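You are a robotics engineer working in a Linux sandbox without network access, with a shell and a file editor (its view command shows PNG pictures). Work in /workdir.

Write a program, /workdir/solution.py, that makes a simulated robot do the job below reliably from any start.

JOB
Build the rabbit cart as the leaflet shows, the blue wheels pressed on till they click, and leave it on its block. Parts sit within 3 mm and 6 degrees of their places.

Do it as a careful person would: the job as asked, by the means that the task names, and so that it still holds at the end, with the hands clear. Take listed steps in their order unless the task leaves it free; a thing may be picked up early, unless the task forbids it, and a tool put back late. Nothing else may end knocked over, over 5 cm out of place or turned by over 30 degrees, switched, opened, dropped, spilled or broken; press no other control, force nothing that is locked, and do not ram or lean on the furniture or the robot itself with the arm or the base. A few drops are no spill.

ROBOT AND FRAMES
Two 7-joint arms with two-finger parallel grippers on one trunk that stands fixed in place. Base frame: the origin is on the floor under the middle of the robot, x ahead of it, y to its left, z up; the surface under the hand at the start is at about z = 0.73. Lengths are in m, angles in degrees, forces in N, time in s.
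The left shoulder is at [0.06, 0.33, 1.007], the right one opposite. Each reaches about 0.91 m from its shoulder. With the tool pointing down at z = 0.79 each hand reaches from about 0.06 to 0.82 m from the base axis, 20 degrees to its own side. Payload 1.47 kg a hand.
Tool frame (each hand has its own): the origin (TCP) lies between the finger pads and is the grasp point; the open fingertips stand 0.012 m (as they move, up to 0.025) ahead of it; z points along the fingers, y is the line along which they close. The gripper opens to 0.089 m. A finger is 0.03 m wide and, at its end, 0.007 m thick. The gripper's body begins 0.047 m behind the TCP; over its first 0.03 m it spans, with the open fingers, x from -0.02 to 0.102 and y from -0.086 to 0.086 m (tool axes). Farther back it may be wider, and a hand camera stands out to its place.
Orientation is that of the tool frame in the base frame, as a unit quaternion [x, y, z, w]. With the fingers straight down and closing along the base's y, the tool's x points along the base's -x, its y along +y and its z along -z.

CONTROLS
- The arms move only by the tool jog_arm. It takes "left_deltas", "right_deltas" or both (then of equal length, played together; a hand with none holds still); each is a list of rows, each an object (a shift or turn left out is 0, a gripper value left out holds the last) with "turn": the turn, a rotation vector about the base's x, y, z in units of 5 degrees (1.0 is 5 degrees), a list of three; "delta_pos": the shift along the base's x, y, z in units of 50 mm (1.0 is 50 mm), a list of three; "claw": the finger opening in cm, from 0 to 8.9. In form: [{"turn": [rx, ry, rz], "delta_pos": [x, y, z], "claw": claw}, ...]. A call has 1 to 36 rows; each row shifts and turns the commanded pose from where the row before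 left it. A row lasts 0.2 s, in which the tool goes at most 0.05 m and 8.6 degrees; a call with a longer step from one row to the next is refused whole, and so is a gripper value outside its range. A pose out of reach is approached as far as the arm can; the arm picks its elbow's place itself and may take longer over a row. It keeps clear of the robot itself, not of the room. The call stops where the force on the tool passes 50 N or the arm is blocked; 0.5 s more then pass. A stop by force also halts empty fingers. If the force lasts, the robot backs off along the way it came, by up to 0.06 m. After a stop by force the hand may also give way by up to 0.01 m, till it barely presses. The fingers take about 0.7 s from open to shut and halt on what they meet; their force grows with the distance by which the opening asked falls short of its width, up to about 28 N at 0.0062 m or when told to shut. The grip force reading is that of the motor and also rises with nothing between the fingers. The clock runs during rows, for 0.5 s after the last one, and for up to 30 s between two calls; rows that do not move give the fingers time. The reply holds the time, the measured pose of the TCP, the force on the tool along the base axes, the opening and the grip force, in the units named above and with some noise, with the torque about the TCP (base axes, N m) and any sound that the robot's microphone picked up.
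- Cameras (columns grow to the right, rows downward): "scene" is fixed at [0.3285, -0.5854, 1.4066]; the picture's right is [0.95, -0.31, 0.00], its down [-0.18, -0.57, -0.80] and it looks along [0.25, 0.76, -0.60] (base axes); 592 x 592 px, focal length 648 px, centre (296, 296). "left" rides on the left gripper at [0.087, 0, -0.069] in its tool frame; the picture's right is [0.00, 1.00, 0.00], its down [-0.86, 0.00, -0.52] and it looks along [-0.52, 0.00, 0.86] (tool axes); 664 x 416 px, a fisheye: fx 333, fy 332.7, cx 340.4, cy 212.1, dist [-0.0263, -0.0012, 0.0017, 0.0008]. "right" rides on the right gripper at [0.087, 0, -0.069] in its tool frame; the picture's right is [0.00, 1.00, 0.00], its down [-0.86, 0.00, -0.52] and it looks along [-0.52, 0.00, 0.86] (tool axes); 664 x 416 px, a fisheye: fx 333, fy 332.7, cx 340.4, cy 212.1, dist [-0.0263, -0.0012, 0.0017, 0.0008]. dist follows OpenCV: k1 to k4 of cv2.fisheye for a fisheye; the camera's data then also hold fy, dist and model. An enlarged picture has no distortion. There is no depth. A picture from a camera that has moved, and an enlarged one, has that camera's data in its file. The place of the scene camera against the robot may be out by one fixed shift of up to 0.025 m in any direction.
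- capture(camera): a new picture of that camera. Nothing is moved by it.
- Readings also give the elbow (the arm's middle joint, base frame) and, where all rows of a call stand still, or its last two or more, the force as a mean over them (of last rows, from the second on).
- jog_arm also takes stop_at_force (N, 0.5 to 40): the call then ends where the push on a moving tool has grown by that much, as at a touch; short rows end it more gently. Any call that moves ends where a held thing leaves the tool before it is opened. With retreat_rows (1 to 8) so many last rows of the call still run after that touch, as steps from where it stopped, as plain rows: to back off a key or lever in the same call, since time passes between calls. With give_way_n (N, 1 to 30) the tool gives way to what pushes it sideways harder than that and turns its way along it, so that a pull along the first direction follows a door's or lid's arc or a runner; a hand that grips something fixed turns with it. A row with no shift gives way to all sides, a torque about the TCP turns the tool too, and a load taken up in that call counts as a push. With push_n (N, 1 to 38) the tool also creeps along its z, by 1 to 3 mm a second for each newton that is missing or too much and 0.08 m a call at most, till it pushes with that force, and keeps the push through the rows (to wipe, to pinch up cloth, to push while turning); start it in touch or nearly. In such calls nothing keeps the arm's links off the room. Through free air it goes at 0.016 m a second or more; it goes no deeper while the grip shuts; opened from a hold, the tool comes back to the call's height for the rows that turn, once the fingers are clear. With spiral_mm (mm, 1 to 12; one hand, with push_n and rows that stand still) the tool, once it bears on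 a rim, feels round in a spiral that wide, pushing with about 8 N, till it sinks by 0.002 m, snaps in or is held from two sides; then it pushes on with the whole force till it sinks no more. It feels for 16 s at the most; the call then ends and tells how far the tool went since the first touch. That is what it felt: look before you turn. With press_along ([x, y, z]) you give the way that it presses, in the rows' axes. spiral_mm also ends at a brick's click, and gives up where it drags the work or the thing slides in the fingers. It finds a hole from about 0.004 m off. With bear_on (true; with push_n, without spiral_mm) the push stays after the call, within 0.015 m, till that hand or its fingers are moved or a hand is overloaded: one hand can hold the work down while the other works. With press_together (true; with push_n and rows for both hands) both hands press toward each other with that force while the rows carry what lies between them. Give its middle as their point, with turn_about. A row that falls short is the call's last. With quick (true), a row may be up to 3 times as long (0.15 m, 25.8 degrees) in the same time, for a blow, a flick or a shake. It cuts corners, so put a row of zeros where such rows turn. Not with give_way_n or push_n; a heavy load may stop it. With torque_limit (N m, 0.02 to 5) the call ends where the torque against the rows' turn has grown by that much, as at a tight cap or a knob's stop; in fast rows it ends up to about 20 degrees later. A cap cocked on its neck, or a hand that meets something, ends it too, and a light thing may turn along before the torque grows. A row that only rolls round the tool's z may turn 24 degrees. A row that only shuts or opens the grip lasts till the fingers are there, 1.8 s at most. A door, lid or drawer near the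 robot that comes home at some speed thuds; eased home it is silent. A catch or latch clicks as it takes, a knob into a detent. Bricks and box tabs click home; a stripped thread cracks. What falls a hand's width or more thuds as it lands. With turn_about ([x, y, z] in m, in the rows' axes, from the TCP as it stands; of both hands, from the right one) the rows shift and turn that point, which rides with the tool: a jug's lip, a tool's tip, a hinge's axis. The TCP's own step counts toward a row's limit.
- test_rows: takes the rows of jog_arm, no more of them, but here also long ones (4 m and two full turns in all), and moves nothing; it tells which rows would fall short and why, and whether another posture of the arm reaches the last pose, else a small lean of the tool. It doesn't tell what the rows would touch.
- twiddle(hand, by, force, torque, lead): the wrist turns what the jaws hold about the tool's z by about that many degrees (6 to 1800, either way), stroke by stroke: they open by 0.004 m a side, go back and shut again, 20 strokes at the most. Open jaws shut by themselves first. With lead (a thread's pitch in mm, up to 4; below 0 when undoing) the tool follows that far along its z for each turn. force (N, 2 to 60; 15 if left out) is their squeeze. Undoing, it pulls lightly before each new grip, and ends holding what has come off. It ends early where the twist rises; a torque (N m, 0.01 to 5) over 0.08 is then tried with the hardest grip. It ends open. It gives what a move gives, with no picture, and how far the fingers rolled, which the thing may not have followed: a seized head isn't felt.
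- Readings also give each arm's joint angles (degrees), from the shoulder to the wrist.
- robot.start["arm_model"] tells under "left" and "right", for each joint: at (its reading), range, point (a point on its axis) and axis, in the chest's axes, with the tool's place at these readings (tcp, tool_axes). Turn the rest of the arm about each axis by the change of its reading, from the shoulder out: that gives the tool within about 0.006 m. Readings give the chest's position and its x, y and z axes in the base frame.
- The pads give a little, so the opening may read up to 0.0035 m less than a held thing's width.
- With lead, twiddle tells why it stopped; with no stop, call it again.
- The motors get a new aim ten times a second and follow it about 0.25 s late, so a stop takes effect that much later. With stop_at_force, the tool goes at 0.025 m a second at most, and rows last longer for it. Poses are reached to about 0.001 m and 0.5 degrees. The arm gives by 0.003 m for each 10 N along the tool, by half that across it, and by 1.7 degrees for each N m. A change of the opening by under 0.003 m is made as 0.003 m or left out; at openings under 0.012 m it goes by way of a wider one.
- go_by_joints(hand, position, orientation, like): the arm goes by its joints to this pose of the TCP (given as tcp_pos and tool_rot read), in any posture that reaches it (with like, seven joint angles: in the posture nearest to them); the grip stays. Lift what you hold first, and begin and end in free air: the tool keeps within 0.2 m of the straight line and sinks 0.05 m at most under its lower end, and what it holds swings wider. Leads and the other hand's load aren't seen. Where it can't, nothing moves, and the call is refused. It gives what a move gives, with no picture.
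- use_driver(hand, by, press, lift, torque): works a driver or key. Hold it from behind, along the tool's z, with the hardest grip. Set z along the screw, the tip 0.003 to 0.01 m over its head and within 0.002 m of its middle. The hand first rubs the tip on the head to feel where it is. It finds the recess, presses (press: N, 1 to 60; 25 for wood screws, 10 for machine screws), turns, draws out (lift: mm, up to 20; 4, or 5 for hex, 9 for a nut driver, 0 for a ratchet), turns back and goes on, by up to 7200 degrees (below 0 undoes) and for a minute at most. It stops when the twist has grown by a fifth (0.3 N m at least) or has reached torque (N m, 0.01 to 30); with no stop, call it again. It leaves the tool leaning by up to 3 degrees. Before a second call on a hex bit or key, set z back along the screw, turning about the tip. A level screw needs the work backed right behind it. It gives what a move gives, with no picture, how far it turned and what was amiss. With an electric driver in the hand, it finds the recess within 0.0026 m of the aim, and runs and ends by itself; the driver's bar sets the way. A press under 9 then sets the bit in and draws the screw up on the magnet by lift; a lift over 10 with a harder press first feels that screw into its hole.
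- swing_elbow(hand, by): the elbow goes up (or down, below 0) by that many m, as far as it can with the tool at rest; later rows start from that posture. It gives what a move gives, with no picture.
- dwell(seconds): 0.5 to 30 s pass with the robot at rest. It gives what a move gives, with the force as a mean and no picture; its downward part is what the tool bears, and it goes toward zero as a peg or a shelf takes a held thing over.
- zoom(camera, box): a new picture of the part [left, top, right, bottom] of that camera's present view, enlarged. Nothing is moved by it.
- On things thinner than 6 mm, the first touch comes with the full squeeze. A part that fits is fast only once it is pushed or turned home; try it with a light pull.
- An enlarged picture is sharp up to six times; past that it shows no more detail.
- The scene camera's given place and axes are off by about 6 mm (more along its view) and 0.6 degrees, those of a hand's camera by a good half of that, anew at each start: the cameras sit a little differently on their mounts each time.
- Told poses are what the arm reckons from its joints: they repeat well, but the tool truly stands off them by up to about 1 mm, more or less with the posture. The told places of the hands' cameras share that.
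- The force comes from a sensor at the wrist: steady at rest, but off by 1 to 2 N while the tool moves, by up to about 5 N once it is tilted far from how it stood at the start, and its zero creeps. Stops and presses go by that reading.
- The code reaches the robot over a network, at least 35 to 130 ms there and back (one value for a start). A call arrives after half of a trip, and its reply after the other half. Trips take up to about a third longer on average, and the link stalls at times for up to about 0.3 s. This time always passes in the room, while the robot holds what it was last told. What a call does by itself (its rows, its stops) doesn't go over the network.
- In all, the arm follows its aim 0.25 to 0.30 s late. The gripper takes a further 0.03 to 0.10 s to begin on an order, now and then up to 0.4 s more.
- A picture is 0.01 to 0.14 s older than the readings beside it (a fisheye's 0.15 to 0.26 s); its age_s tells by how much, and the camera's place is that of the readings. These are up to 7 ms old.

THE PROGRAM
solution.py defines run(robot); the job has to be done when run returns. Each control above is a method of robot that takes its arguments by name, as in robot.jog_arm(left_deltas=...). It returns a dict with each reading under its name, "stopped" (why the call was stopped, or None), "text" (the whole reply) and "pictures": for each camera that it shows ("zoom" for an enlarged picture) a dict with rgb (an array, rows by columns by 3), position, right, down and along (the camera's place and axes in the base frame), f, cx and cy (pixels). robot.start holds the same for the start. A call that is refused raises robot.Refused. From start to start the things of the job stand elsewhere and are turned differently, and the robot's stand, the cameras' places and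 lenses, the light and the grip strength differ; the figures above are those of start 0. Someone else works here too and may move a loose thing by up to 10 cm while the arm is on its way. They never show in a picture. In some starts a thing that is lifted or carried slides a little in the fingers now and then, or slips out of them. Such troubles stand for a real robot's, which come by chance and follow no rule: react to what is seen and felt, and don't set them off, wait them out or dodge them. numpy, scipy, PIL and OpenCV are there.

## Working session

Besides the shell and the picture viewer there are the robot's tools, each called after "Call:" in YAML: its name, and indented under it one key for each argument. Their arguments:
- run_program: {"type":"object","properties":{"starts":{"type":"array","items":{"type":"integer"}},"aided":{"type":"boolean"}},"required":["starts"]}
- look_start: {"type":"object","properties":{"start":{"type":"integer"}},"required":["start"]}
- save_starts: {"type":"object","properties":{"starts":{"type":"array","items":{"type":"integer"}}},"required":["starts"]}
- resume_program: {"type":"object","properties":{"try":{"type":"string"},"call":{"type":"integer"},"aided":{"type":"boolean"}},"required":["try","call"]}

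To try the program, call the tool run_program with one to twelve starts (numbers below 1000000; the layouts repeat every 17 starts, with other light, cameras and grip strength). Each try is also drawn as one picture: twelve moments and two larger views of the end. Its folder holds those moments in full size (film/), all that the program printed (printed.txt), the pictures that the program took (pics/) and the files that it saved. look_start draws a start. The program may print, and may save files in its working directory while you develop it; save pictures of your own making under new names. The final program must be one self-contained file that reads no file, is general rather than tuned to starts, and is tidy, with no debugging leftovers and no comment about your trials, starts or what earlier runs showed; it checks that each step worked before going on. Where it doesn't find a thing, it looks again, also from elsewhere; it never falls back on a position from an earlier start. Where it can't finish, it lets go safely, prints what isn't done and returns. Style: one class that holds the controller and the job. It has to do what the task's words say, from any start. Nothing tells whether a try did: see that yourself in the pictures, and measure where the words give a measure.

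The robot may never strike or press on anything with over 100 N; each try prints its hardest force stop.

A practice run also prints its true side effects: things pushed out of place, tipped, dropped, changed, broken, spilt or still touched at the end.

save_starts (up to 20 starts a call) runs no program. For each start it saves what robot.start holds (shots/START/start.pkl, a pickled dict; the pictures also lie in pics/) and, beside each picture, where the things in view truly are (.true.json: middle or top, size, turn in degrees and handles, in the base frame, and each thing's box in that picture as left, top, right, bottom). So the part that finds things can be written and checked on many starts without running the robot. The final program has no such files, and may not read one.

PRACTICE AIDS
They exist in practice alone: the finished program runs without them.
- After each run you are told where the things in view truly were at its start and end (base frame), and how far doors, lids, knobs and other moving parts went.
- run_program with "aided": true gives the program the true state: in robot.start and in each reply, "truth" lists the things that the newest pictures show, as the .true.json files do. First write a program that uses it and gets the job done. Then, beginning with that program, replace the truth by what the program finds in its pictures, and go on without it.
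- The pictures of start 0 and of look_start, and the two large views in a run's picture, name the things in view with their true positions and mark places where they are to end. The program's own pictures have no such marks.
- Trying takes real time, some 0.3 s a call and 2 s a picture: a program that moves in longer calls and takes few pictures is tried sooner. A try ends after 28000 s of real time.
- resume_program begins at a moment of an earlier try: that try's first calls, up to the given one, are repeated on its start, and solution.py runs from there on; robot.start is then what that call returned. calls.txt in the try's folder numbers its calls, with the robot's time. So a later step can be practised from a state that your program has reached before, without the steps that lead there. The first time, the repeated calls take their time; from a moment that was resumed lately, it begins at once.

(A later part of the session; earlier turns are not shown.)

Call:
run_program:
  starts: [232,233,234,235,236,237,238,239,240,241]

```text
start 232: the program ran to its end; ended at 467 s after 329 calls; force stops 0; side effects: none; picture: runs/066_start232/film.png
truly, at the start (base frame, m): red wheel axle middle [0.41, 0.155, 0.775], turned 90.0 degrees; wooden carrot middle [0.5, -0.29, 0.787], turned -90.0 degrees; red wheel axle middle [0.41, 0.01, 0.775], turned 90.0 degrees; wooden carrot middle [0.575, -0.29, 0.787], turned -90.0 degrees; rabbit driver middle [0.411, -0.245, 0.796], turned -90.0 degrees; blue wheel middle [0.41, -0.111, 0.775], turned -64.0 degrees; blue wheel middle [0.41, -0.176, 0.775], turned -64.0 degrees; cart body middle [0.56, -0.05, 0.798], turned -90.0 degrees; cart board middle [0.515, -0.05, 0.757], turned -90.0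 degrees
truly, at the end (base frame, m): red wheel axle middle [0.515, -0.049, 0.78], turned -174.0 degrees; wooden carrot middle [0.598, -0.035, 0.833], turned -100.0 degrees; red wheel axle middle [0.606, -0.048, 0.78], turned -174.0 degrees; wooden carrot middle [0.598, -0.064, 0.833], turned -80.0 degrees; rabbit driver middle [0.531, -0.05, 0.846], turned -90.0 degrees; blue wheel middle [0.606, -0.094, 0.78], turned 1.0 degrees; blue wheel middle [0.515, -0.095, 0.78], turned -180.0 degrees; cart body middle [0.56, -0.05, 0.798], turned -90.0 degrees; cart board middle [0.515, -0.05, 0.757], turned -90.0 degrees
The rabbit cart is built.

start 233: the program ran to its end; ended at 501 s after 350 calls; force stops 0; side effects: none; picture: runs/066_start233/film.png
truly, at the start (base frame, m): red wheel axle middle [0.51, 0.255, 0.775], turned 90.0 degrees; wooden carrot middle [0.6, -0.19, 0.787], turned -90.0 degrees; red wheel axle middle [0.51, 0.11, 0.775], turned 90.0 degrees; wooden carrot middle [0.675, -0.19, 0.787], turned -90.0 degrees; rabbit driver middle [0.511, -0.145, 0.796], turned -90.0 degrees; blue wheel middle [0.51, -0.011, 0.775], turned -64.0 degrees; blue wheel middle [0.51, -0.076, 0.775], turned -64.0 degrees; cart body middle [0.66, 0.05, 0.798], turned -90.0 degrees; cart board middle [0.615, 0.05, 0.757], turned -90.0 degrees
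truly, at the end (base frame, m): red wheel axle middle [0.614, 0.052, 0.78], turned 179.0 degrees; wooden carrot middle [0.698, 0.065, 0.833], turned -90.0 degrees; red wheel axle middle [0.704, 0.051, 0.78], turned -177.0 degrees; wooden carrot middle [0.697, 0.035, 0.833], turned -90.0 degrees; rabbit driver middle [0.63, 0.051, 0.846], turned -91.0 degrees; blue wheel middle [0.704, 0.005, 0.78], turned -1.0 degrees; blue wheel middle [0.614, 0.006, 0.78], turned 0.0 degrees; cart body middle [0.659, 0.05, 0.798], turned -91.0 degrees; cart board middle [0.615, 0.05, 0.757], turned -90.0 degrees; cart leaflet middle [0.926, 0.132, 0.863], turned -97.0 degrees
The rabbit cart is built.

start 234: the program ran to its end; ended at 468 s after 342 calls; force stops 0; side effects: none; picture: runs/066_start234/film.png
truly, at the start (base frame, m): red wheel axle middle [0.46, 0.205, 0.775], turned 90.0 degrees; wooden carrot middle [0.55, -0.24, 0.787], turned -90.0 degrees; red wheel axle middle [0.46, 0.06, 0.775], turned 90.0 degrees; wooden carrot middle [0.625, -0.24, 0.787], turned -90.0 degrees; rabbit driver middle [0.461, -0.195, 0.796], turned -90.0 degrees; blue wheel middle [0.46, -0.061, 0.775], turned -64.0 degrees; blue wheel middle [0.46, -0.126, 0.775], turned -64.0 degrees; cart body middle [0.61, 0.0, 0.798], turned -90.0 degrees; cart board middle [0.565, 0.0, 0.757], turned -90.0 degrees
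truly, at the end (base frame, m): red wheel axle middle [0.565, 0.001, 0.78], turned -179.0 degrees; wooden carrot middle [0.649, -0.015, 0.833], turned -90.0 degrees; red wheel axle middle [0.655, 0.001, 0.78], turned 179.0 degrees; wooden carrot middle [0.648, 0.015, 0.833], turned -100.0 degrees; rabbit driver middle [0.581, 0.0, 0.846], turned -89.0 degrees; blue wheel middle [0.656, -0.045, 0.78], turned 1.0 degrees; blue wheel middle [0.565, -0.045, 0.78], turned 0.0 degrees; cart body middle [0.61, 0.0, 0.798], turned -90.0 degrees; cart board middle [0.565, 0.0, 0.757], turned -90.0 degrees
The rabbit cart is built.

start 235: the program ran to its end; ended at 465 s after 337 calls; force stops 0; side effects: none; picture: runs/066_start235/film.png
truly, at the start (base frame, m): red wheel axle middle [0.46, 0.155, 0.775], turned 90.0 degrees; wooden carrot middle [0.55, -0.29, 0.787], turned -90.0 degrees; red wheel axle middle [0.46, 0.01, 0.775], turned 90.0 degrees; wooden carrot middle [0.625, -0.29, 0.787], turned -90.0 degrees; rabbit driver middle [0.461, -0.245, 0.796], turned -90.0 degrees; blue wheel middle [0.46, -0.111, 0.775], turned -64.0 degrees; blue wheel middle [0.46, -0.176, 0.775], turned -64.0 degrees; cart body middle [0.61, -0.05, 0.798], turned -90.0 degrees; cart board middle [0.565, -0.05, 0.757], turned -90.0 degrees
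truly, at the end (base frame, m): red wheel axle middle [0.564, -0.048, 0.78], turned -169.0 degrees; wooden carrot middle [0.648, -0.065, 0.833], turned -90.0 degrees; red wheel axle middle [0.655, -0.049, 0.78], turned -175.0 degrees; wooden carrot middle [0.648, -0.035, 0.833], turned -90.0 degrees; rabbit driver middle [0.58, -0.05, 0.846], turned -90.0 degrees; blue wheel middle [0.655, -0.095, 0.78], turned 0.0 degrees; blue wheel middle [0.564, -0.094, 0.78], turned 0.0 degrees; cart body middle [0.61, -0.05, 0.798], turned -90.0 degrees; cart board middle [0.565, -0.05, 0.757], turned -90.0 degrees
The rabbit cart is built.

start 236: the program ran to its end; ended at 640 s after 440 calls; force stops 0; side effects: none; picture: runs/066_start236/film.png
truly, at the start (base frame, m): red wheel axle middle [0.41, 0.205, 0.775], turned 90.0 degrees; wooden carrot middle [0.5, -0.24, 0.787], turned -90.0 degrees; red wheel axle middle [0.41, 0.06, 0.775], turned 90.0 degrees; wooden carrot middle [0.575, -0.24, 0.787], turned -90.0 degrees; rabbit driver middle [0.411, -0.195, 0.796], turned -90.0 degrees; blue wheel middle [0.41, -0.061, 0.775], turned -64.0 degrees; blue wheel middle [0.41, -0.126, 0.775], turned -64.0 degrees; cart body middle [0.56, 0.0, 0.798], turned -90.0 degrees; cart board middle [0.515, 0.0, 0.757], turned -90.0 degrees
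truly, at the end (base frame, m): red wheel axle middle [0.516, 0.002, 0.78], turned -168.0 degrees; wooden carrot middle [0.599, -0.014, 0.833], turned -80.0 degrees; red wheel axle middle [0.606, 0.002, 0.78], turned -173.0 degrees; wooden carrot middle [0.598, 0.016, 0.833], turned 170.0 degrees; rabbit driver middle [0.531, 0.0, 0.846], turned -89.0 degrees; blue wheel middle [0.607, -0.044, 0.78], turned 1.0 degrees; blue wheel middle [0.516, -0.044, 0.78], turned -180.0 degrees; cart body middle [0.56, 0.0, 0.798], turned -89.0 degrees; cart board middle [0.515, 0.0, 0.757], turned -90.0 degrees
Mishap: the wheel has slid too far in the fingers.
Mishap: the carrot slipped out of the fingers.
The rabbit cart is built.

start 237: the program ran to its end; ended at 469 s after 339 calls; force stops 0; side effects: none; picture: runs/066_start237/film.png
truly, at the start (base frame, m): red wheel axle middle [0.46, 0.255, 0.775], turned 90.0 degrees; wooden carrot middle [0.55, -0.19, 0.787], turned -90.0 degrees; red wheel axle middle [0.46, 0.11, 0.775], turned 90.0 degrees; wooden carrot middle [0.625, -0.19, 0.787], turned -90.0 degrees; rabbit driver middle [0.461, -0.145, 0.796], turned -90.0 degrees; blue wheel middle [0.46, -0.011, 0.775], turned -64.0 degrees; blue wheel middle [0.46, -0.076, 0.775], turned -64.0 degrees; cart body middle [0.61, 0.05, 0.798], turned -90.0 degrees; cart board middle [0.565, 0.05, 0.757], turned -90.0 degrees
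truly, at the end (base frame, m): red wheel axle middle [0.565, 0.051, 0.78], turned -170.0 degrees; wooden carrot middle [0.648, 0.035, 0.833], turned -90.0 degrees; red wheel axle middle [0.655, 0.051, 0.78], turned -177.0 degrees; wooden carrot middle [0.647, 0.065, 0.833], turned -100.0 degrees; rabbit driver middle [0.58, 0.05, 0.846], turned -90.0 degrees; blue wheel middle [0.655, 0.005, 0.78], turned -180.0 degrees; blue wheel middle [0.565, 0.005, 0.78], turned 1.0 degrees; cart body middle [0.609, 0.05, 0.798], turned -90.0 degrees; cart board middle [0.565, 0.05, 0.757], turned -90.0 degrees
The rabbit cart is built.

start 238: the program ran to its end; ended at 495 s after 335 calls; force stops 0; side effects: none; picture: runs/066_start238/film.png
truly, at the start (base frame, m): red wheel axle middle [0.51, 0.255, 0.775], turned 90.0 degrees; wooden carrot middle [0.6, -0.19, 0.787], turned -90.0 degrees; red wheel axle middle [0.51, 0.11, 0.775], turned 90.0 degrees; wooden carrot middle [0.675, -0.19, 0.787], turned -90.0 degrees; rabbit driver middle [0.511, -0.145, 0.796], turned -90.0 degrees; blue wheel middle [0.51, -0.011, 0.775], turned -64.0 degrees; blue wheel middle [0.51, -0.076, 0.775], turned -64.0 degrees
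truly, at the end (base frame, m): red wheel axle middle [0.615, 0.052, 0.78], turned -177.0 degrees; wooden carrot middle [0.698, 0.065, 0.833], turned -90.0 degrees; red wheel axle middle [0.705, 0.051, 0.78], turned -179.0 degrees; wooden carrot middle [0.698, 0.035, 0.833], turned -80.0 degrees; rabbit driver middle [0.63, 0.051, 0.846], turned -91.0 degrees; blue wheel middle [0.705, 0.005, 0.78], turned -1.0 degrees; blue wheel middle [0.614, 0.006, 0.78], turned 0.0 degrees; cart body middle [0.66, 0.05, 0.798], turned -91.0 degrees; cart board middle [0.615, 0.05, 0.757], turned -90.0 degrees
The rabbit cart is built.

start 239: the program ran to its end; ended at 649 s after 492 calls; force stops 0; side effects: none; picture: runs/066_start239/film.png
truly, at the start (base frame, m): red wheel axle middle [0.51, 0.105, 0.775], turned 90.0 degrees; wooden carrot middle [0.6, -0.34, 0.787], turned -90.0 degrees; red wheel axle middle [0.51, -0.04, 0.775], turned 90.0 degrees; wooden carrot middle [0.675, -0.34, 0.787], turned -90.0 degrees; rabbit driver middle [0.511, -0.295, 0.796], turned -90.0 degrees; blue wheel middle [0.51, -0.161, 0.775], turned -64.0 degrees; blue wheel middle [0.51, -0.226, 0.775], turned -64.0 degrees; cart body middle [0.66, -0.1, 0.798], turned -90.0 degrees; cart board middle [0.615, -0.1, 0.757], turned -90.0 degrees
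truly, at the end (base frame, m): red wheel axle middle [0.615, -0.098, 0.78], turned -28.0 degrees; wooden carrot middle [0.6, -0.34, 0.787], turned -90.0 degrees; red wheel axle middle [0.705, -0.099, 0.78], turned -11.0 degrees; wooden carrot middle [0.696, -0.307, 0.759], turned 99.0 degrees; rabbit driver middle [0.631, -0.1, 0.846], turned -90.0 degrees; blue wheel middle [0.706, -0.145, 0.78], turned -179.0 degrees; blue wheel middle [0.615, -0.144, 0.78], turned -180.0 degrees; cart body middle [0.66, -0.1, 0.798], turned -90.0 degrees; cart board middle [0.615, -0.1, 0.757], turned -90.0 degrees
Mishap: the rabbit slipped out of the fingers.
Mishap: the carrot slipped out of the fingers.
Mishap: the carrot lies where it cannot be gripped.
Mishap: the carrot lies where it cannot be gripped.
Mishap: the carrot lies where it cannot be gripped.
Mishap: the carrot lies where it cannot be gripped.
Not done: the first carrot, the second carrot.

start 240: the program ran to its end; ended at 485 s after 356 calls; force stops 0; side effects: none; picture: runs/066_start240/film.png
truly, at the start (base frame, m): red wheel axle middle [0.61, 0.205, 0.775], turned 90.0 degrees; wooden carrot middle [0.7, -0.24, 0.787], turned -90.0 degrees; red wheel axle middle [0.61, 0.06, 0.775], turned 90.0 degrees; wooden carrot middle [0.775, -0.24, 0.787], turned -90.0 degrees; rabbit driver middle [0.611, -0.195, 0.796], turned -90.0 degrees; blue wheel middle [0.61, -0.061, 0.775], turned -64.0 degrees; blue wheel middle [0.61, -0.126, 0.775], turned -64.0 degrees
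truly, at the end (base frame, m): red wheel axle middle [0.715, 0.001, 0.78], turned -177.0 degrees; wooden carrot middle [0.797, -0.015, 0.833], turned -90.0 degrees; red wheel axle middle [0.805, 0.001, 0.78], turned 0.0 degrees; wooden carrot middle [0.798, 0.015, 0.833], turned -100.0 degrees; rabbit driver middle [0.73, 0.0, 0.846], turned -91.0 degrees; blue wheel middle [0.804, -0.045, 0.78], turned 0.0 degrees; blue wheel middle [0.715, -0.045, 0.78], turned 180.0 degrees; cart body middle [0.759, 0.0, 0.798], turned -90.0 degrees; cart board middle [0.715, 0.0, 0.757], turned -90.0 degrees
The rabbit cart is built.

start 241: the program ran to its end; ended at 494 s after 336 calls; force stops 0; side effects: none; picture: runs/066_start241/film.png
truly, at the start (base frame, m): red wheel axle middle [0.56, 0.255, 0.775], turned 90.0 degrees; wooden carrot middle [0.65, -0.19, 0.787], turned -90.0 degrees; red wheel axle middle [0.56, 0.11, 0.775], turned 90.0 degrees; wooden carrot middle [0.725, -0.19, 0.787], turned -90.0 degrees; rabbit driver middle [0.561, -0.145, 0.796], turned -90.0 degrees; blue wheel middle [0.56, -0.011, 0.775], turned -64.0 degrees; blue wheel middle [0.56, -0.076, 0.775], turned -64.0 degrees; cart body middle [0.71, 0.05, 0.798], turned -90.0 degrees; cart board middle [0.665, 0.05, 0.757], turned -90.0 degrees
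truly, at the end (base frame, m): red wheel axle middle [0.665, 0.052, 0.78], turned -169.0 degrees; wooden carrot middle [0.747, 0.034, 0.833], turned -91.0 degrees; red wheel axle middle [0.754, 0.051, 0.78], turned -173.0 degrees; wooden carrot middle [0.747, 0.064, 0.833], turned -90.0 degrees; rabbit driver middle [0.68, 0.05, 0.846], turned -90.0 degrees; blue wheel middle [0.754, 0.005, 0.78], turned 0.0 degrees; blue wheel middle [0.664, 0.006, 0.78], turned 180.0 degrees; cart body middle [0.709, 0.05, 0.798], turned -90.0 degrees; cart board middle [0.665, 0.05, 0.757], turned -90.0 degrees
The rabbit cart is built.
```

View /workdir/runs/066_start239/film.png

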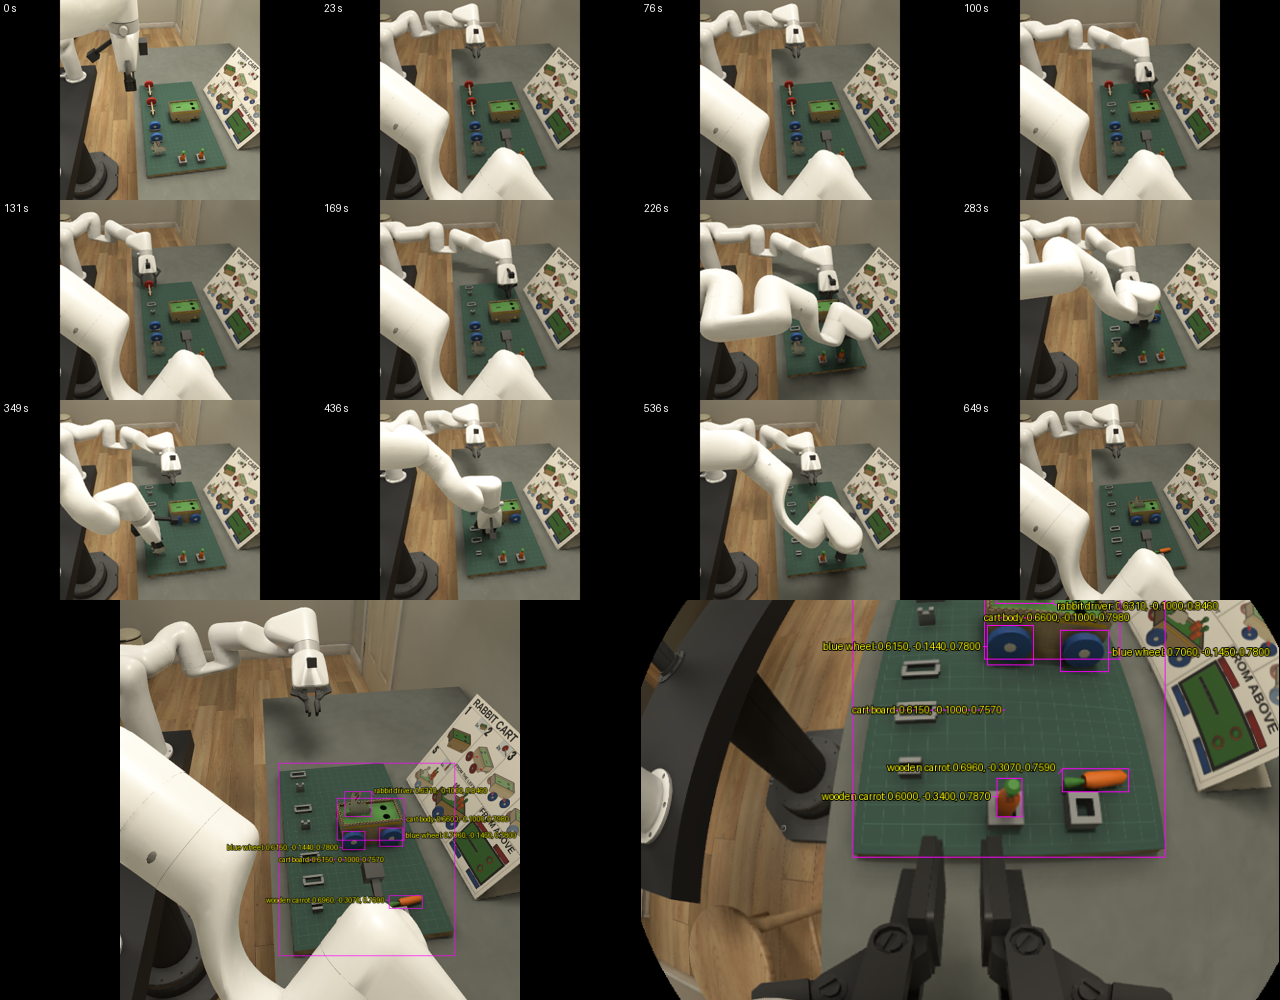

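```bash
cd /workdir; tail -175 runs/066_start239/calls.txt | awk '{printf "%s:%s:%s ", $1,$2,substr($4,1,4)}'; echo; ls runs/066_start239/pics | grep png | tail -24 | tr '\n' ' '; ls dev
```

```text
318:416.2:test 319:416.3:test 320:416.6:test 321:416.6:test 322:416.8:test 323:416.8:test 324:416.9:test 325:417.0:test 326:417.1:test 327:417.1:test 328:417.2:test 329:417.3:test 330:417.4:test 331:417.5:test 332:417.6:test 333:417.7:test 334:417.8:test 335:418.1:test 336:418.2:test 337:418.5:test 338:418.6:test 339:418.7:test 340:418.8:test 341:418.9:test 342:418.9:test 343:419.0:test 344:419.1:test 345:419.2:test 346:419.5:test 347:419.6:test 348:419.7:test 349:420.0:test 350:420.4:test 351:420.5:test 352:420.6:test 353:420.7:test 354:420.8:test 355:420.9:test 356:421.0:test 357:421.1:test 358:421.4:test 359:421.6:test 360:421.8:test 361:421.9:test 362:423.1:jog_ 363:431.0:jog_ 364:431.0:zoom 365:432.7:jog_ 366:435.7:jog_ 367:437.9:jog_ 368:442.1:jog_ 369:443.9:jog_ 370:448.8:jog_ 371:452.4:jog_ 372:452.5:zoom 373:454.2:jog_ 374:455.8:jog_ 375:457.0:jog_ 376:459.0:jog_ 377:459.1:zoom 378:464.6:jog_ 379:465.7:go_b 380:466.9:jog_ 381:467.1:test 382:467.2:test 383:467.3:test 384:467.4:test 385:470.0:jog_ 386:471.2:jog_ 387:477.5:jog_ 388:477.5:zoom 389:479.2:jog_ 390:482.2:jog_ 391:483.4:jog_ 392:484.6:jog_ 393:485.8:jog_ 394:487.6:jog_ 395:489.5:jog_ 396:496.7:jog_ 397:498.9:jog_ 398:498.9:zoom 399:499.3:zoom 400:503.1:jog_ 401:504.3:jog_ 402:504.3:zoom 403:504.6:zoom 404:506.5:jog_ 405:507.7:jog_ 406:508.9:jog_ 407:510.1:jog_ 408:510.1:zoom 409:510.5:zoom 410:512.6:jog_ 411:513.8:jog_ 412:515.0:jog_ 413:515.1:zoom 414:515.4:zoom 415:518.2:jog_ 416:518.3:zoom 417:518.5:zoom 418:520.8:jog_ 419:522.8:jog_ 420:522.8:zoom 421:523.2:zoom 422:524.3:test 423:524.4:test 424:524.5:test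 425:524.6:test 426:524.8:test 427:526.2:jog_ 428:527.2:jog_ 429:533.9:jog_ 430:535.9:jog_ 431:536.0:zoom 432:537.5:jog_ 433:540.8:jog_ 434:542.0:jog_ 435:543.8:jog_ 436:545.6:jog_ 437:548.8:jog_ 438:550.3:dwel 439:553.0:jog_ 440:553.9:go_b 441:557.9:jog_ 442:561.3:jog_ 443:563.1:go_b 444:564.3:jog_ 445:565.5:jog_ 446:565.5:zoom 447:567.9:jog_ 448:568.0:zoom 449:570.6:jog_ 450:571.5:go_b 451:572.7:jog_ 452:572.7:zoom 453:575.1:jog_ 454:575.1:zoom 455:577.7:jog_ 456:578.5:go_b 457:591.3:jog_ 458:591.4:zoom 459:593.6:jog_ 460:593.7:zoom 461:596.2:jog_ 462:597.0:go_b 463:598.2:jog_ 464:598.3:zoom 465:600.6:jog_ 466:600.6:zoom 467:603.1:jog_ 468:604.0:go_b 469:613.6:jog_ 470:613.6:zoom 471:615.9:jog_ 472:616.0:zoom 473:618.5:jog_ 474:619.2:go_b 475:620.5:jog_ 476:620.5:zoom 477:622.9:jog_ 478:623.0:zoom 479:625.5:jog_ 480:626.3:go_b 481:636.7:jog_ 482:636.8:zoom 483:639.0:jog_ 484:639.1:zoom 485:641.6:jog_ 486:642.4:go_b 487:643.6:jog_ 488:643.6:zoom 489:645.9:jog_ 490:646.0:zoom 491:648.4:jog_ 492:649.3:go_b 
449_zoom.png 453_zoom.png 454_zoom.png 456_zoom.png 457_zoom.png 460_zoom.png 461_zoom.png 472_zoom.png 488_zoom.png 490_zoom.png 494_zoom.png 496_zoom.png 500_zoom.png 502_zoom.png 507_zoom.png 509_zoom.png 513_zoom.png 515_zoom.png 519_zoom.png 521_zoom.png 526_zoom.png 528_zoom.png 532_zoom.png 534_zoom.png a1.py
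a2.py
a3.py
a4.py
ax.py
base.py
bimodal.py
bimodal2.py
bimodal3.py
bimodal4.py
cmpfit.py
cr.py
dims.py
drop.py
drop2.py
e1.py
e10.py
e11.py
e12.py
e13.py
e14.py
e2.py
e3.py
e4.py
e5.py
e6.py
e7.py
e8.py
e9.py
ed.py
ev.sh
geo.py
health.py
ik.py
ik2.py
mosaic.py
near.py
off.py
r1.py
r2.py
rb.py
recentre.py
reg.py
rnd.py
seeds.py
sp.py
st.py
sv.py
t1.py
t2.py
t213.py
t213b.py
t3.py
t4.py
t5.py
t6.py
t7.py
t8.py
vt.py
wh.py
wrap.py
x1.py
x2.py
x3.py
```

```bash
cd /workdir; cat dev/off.py; echo ------; cat dev/rnd.py; echo -----; cat dev/drop2.py; echo ----; cat dev/drop.py
```

```text
exec(open('/workdir/dev/vt.py').read())
import importlib.util
def hl(p):
    l, h = heading_of(p, 0); return '(h%.0f l%.0f,%.0f)' % (h, *np.degrees(l[:2]))
def show(a): return 'None' if a is None else '%s %s %s cost %.1f' % (a.hand, a.part.kind, a.grasp.key, a.cost) + ' pad %s tool %s %s -> %s' % (np.round(inverse(a.grasp.pose)[:3, 3] * 1000), np.round(a.tool[:3, 3] * 1000), hl(a.tool), hl(a.last)) + ' goal %s z%s' % (np.round(a.goal[:3,3]*1000), np.round(a.goal[:3,2],1))
ST=pickle.load(open('/workdir/shots/0/start.pkl','rb'))
def rig(b):
    b.nreach=0
    def reaches(hand,pose): b.nreach+=1; return True
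    b.reaches=reaches; return b
def mock(B=(.66,.05),stage=0):
    b=CartBuilder(Record(start=ST)); T,F=layout()
    for t in T:
        if t.kind in('axle','wheel'): t.pose[2,3]=.0255
    b.parts=T; b.fixtures+=F[1:]; b.body=T[0]; b.block=T[0].pose.copy()
    b.to_board={h:frame(origin=-np.array([B[0]-.045,B[1],.75])) for h in HANDS}
    for k,place in zip((1,2,4,3,None,5,7,6),PLACES[:stage]):
        if k: T[k].pose=b.body.pose@place.pose
    return rig(b)
def restored(run,clock):
    d=min(pickle.load(open('/workdir/runs/%s/states.pkl'%run,'rb')),key=lambda s:abs(s[1]-clock)+.01*(s[0]=='survey'))[2]
    b=CartBuilder(Record(start=ST)); vars(b).update(d); b.held=None
    b.fixtures=[thing(*t) for t in d['fixtures']]; b.parts=[thing(*t) for t in d['parts']]; b.body=b.of_kind('body')[0]
    return rig(b)
def solve(b,place,say=print):
    parts=b.candidates(place)
    for k in range(4):
        t0=time.time(); b.nreach=0; p=b.direct_plan(place,parts); direct=p is not None
        p=p or next(filter(None,(b.detour_plan(place,q) for q in parts)),None)
        out=None if p is None else np.round(1000*way_out(p.part,b.things(p.part),p.tool,p.grasp.width))
        say('  ','direct' if direct else 'detour',show(p),'out',out,'%.1fs'%(time.time()-t0),b.nreach)
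        if p is None: return None
        if direct: return p
        p.part.pose=p.goal
if __name__=='__main__':
  for B in ((.66,.05),(.76,0),(.56,-.1)):
    b=mock(B); print(B)
    for place in PLACES:
        if place.kind=='body': continue
        p=solve(b,place); p.part.pose=b.body.pose@place.pose
------
__name__='x'
exec(open('/workdir/dev/off.py').read())
kinds=sys.argv[1].split(','); N=int(sys.argv[2]); rng=np.random.default_rng(int(sys.argv[3]))
LAY=[(.66,.05),(.66,-.1),(.76,0),(.71,.05),(.66,0),(.56,-.05),(.56,-.1),(.61,0),(.61,.05)]
R={'axle':[turn(X,104.5)]*3+[np.eye(3)],'wheel':[turn(X,-90),turn(X,-90),np.eye(3),turn(X,180)],'carrot':[turn(X,90)],'rabbit':[turn(X,90),turn(X,-90)]}
for kind in kinds:
  ok=0
  for n in range(N):
    stage=rng.choice([i for i,p in enumerate(PLACES) if p.kind==kind]); B=LAY[rng.integers(len(LAY))]; b=mock(B,stage); place=PLACES[stage]
    part=b.parts[(1,2,4,3,None,5,7,6)[stage]]; a=middle(part); z=mapped(before(b.seat(place),place,place.stages[0]),SHAPES[kind].centre)
    while True:
        spot=a+(z-a)*rng.random()+rng.normal(0,.025,3); rot=turn(Z,rng.normal(0,35) if kind in('axle','wheel') else rng.random()*360)@R[kind][rng.integers(len(R[kind]))]
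        part.pose=resting(kind,rot,spot); sk=skin_of([part])
        if abs(sk[:,0]).max()<.16 and abs(sk[:,1]).max()<.28 and not any(touches(i.pieces,i.pose,sk,0) for i in b.things(part)[1:]): break
    p0=part.pose; out=[]; t0=time.time(); b.candidates=lambda pl:[part]
    r=solve(b,place,lambda *a:out.append(' '.join(map(str,a)))); ok+=r is not None
    print(kind,B,stage,np.round(p0[:3,3]*1000),np.round(p0[:3,2],1),'ny %.0f'%p0[2,1],'OK' if r else 'FAIL',len(out),' | '.join(' '.join(o.split()[:8]).replace(kind,'') for o in out),'%.0fs'%(time.time()-t0),flush=True)
  print(kind,ok,'/',N)
-----
# ---- simulated drops
DROPS = {}; ARM = [None]; SEEN = Counter(); KINDS = [('axle', 'wheel', 'rabbit')]
_insert = CartBuilder.insert
def insert(self, place, hands):
    if not DROPS:
        rng = np.random.default_rng(int(self.robot.start.get('pictures', {}).get('left', {'rgb': np.zeros(1)})['rgb'].sum()))
        for k in ('rabbit',): DROPS[k] = (0 if k == 'rabbit' else int(rng.integers(2)), rng.random())
        L('DROPS', DROPS)
    nth, share = DROPS.get(place.kind, (-1, 0))
    ARM[0] = [share, 0] if SEEN[place.kind] == nth else None
    SEEN[place.kind] += 1
    try: return _insert(self, place, hands)
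    finally: ARM[0] = None
CartBuilder.insert = insert
_rows = CartBuilder.rows
def rows(self, hand, waypoints, step, degrees):
    r = _rows(self, hand, waypoints, step, degrees)
    if ARM[0] and self.held and self.held.hand == hand and step < .1:
        share, n = ARM[0]; ARM[0][1] += 1
        if n == (0 if share < .15 else 1):
            k = len(r) - 1 if n == 0 else int((share - .15) / .85 * len(r))
            r += [{}, {}, {}]; r[k] = dict(r[k], claw=(self.held.width + 7) / 10); r[k + 3] = dict(r[k + 3], claw=0)
            L('DROP', self.held.part.kind, k, len(r)); ARM[0] = None
    return r
CartBuilder.rows = rows
FAILS = Counter()
def guard(name):
    f = getattr(CartBuilder, name)
    def g(self, place):
        FAILS[place.name] += 1
        return f(self, place)
    setattr(CartBuilder, name, g)
guard('fit_part'); guard('mount_wheel')
_undone = CartBuilder.undone
def undone(self):
    u = _undone(self); skip = [p for p in u if FAILS[p.name] >= 4 or p.kind not in KINDS[0] + ('body',)]
    return [p for p in u if not any(p is q for q in skip) and not (p.kind in ('wheel', 'body') and any(q.kind in ('axle', 'wheel') for q in skip))]
CartBuilder.undone = undone
ATTEMPTS = 14; LIMIT[0] = 2600
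----
# ---- simulated drops
DROPS = {}; ARM = [None]; SEEN = Counter(); KINDS = [('axle', 'wheel', 'rabbit', 'carrot')]
_insert = CartBuilder.insert
def insert(self, place, hands):
    if not DROPS:
        rng = np.random.default_rng(int(self.robot.start.get('pictures', {}).get('left', {'rgb': np.zeros(1)})['rgb'].sum()))
        for k in KINDS[0]: DROPS[k] = (0 if k == 'rabbit' else int(rng.integers(2)), rng.random())
        L('DROPS', DROPS)
    nth, share = DROPS.get(place.kind, (-1, 0))
    ARM[0] = [share, 0] if SEEN[place.kind] == nth else None
    SEEN[place.kind] += 1
    try: return _insert(self, place, hands)
    finally: ARM[0] = None
CartBuilder.insert = insert
_rows = CartBuilder.rows
def rows(self, hand, waypoints, step, degrees):
    r = _rows(self, hand, waypoints, step, degrees)
    if ARM[0] and self.held and self.held.hand == hand and step < .1:
        share, n = ARM[0]; ARM[0][1] += 1
        if n == (0 if share < .15 else 1):
            k = len(r) - 1 if n == 0 else int((share - .15) / .85 * len(r))
            r += [{}, {}, {}]; r[k] = dict(r[k], claw=(self.held.width + 7) / 10); r[k + 3] = dict(r[k + 3], claw=0)
            L('DROP', self.held.part.kind, k, len(r)); ARM[0] = None
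    return r
CartBuilder.rows = rows
FAILS = Counter()
def guard(name):
    f = getattr(CartBuilder, name)
    def g(self, place):
        FAILS[place.name] += 1
        return f(self, place)
    setattr(CartBuilder, name, g)
guard('fit_part'); guard('mount_wheel')
_undone = CartBuilder.undone
def undone(self):
    u = _undone(self); skip = [p for p in u if FAILS[p.name] >= 4 or p.kind not in KINDS[0] + ('body',)]
    return [p for p in u if not any(p is q for q in skip) and not (p.kind in ('wheel', 'body') and any(q.kind in ('axle', 'wheel') for q in skip))]
CartBuilder.undone = undone
ATTEMPTS = 14; LIMIT[0] = 4500
```

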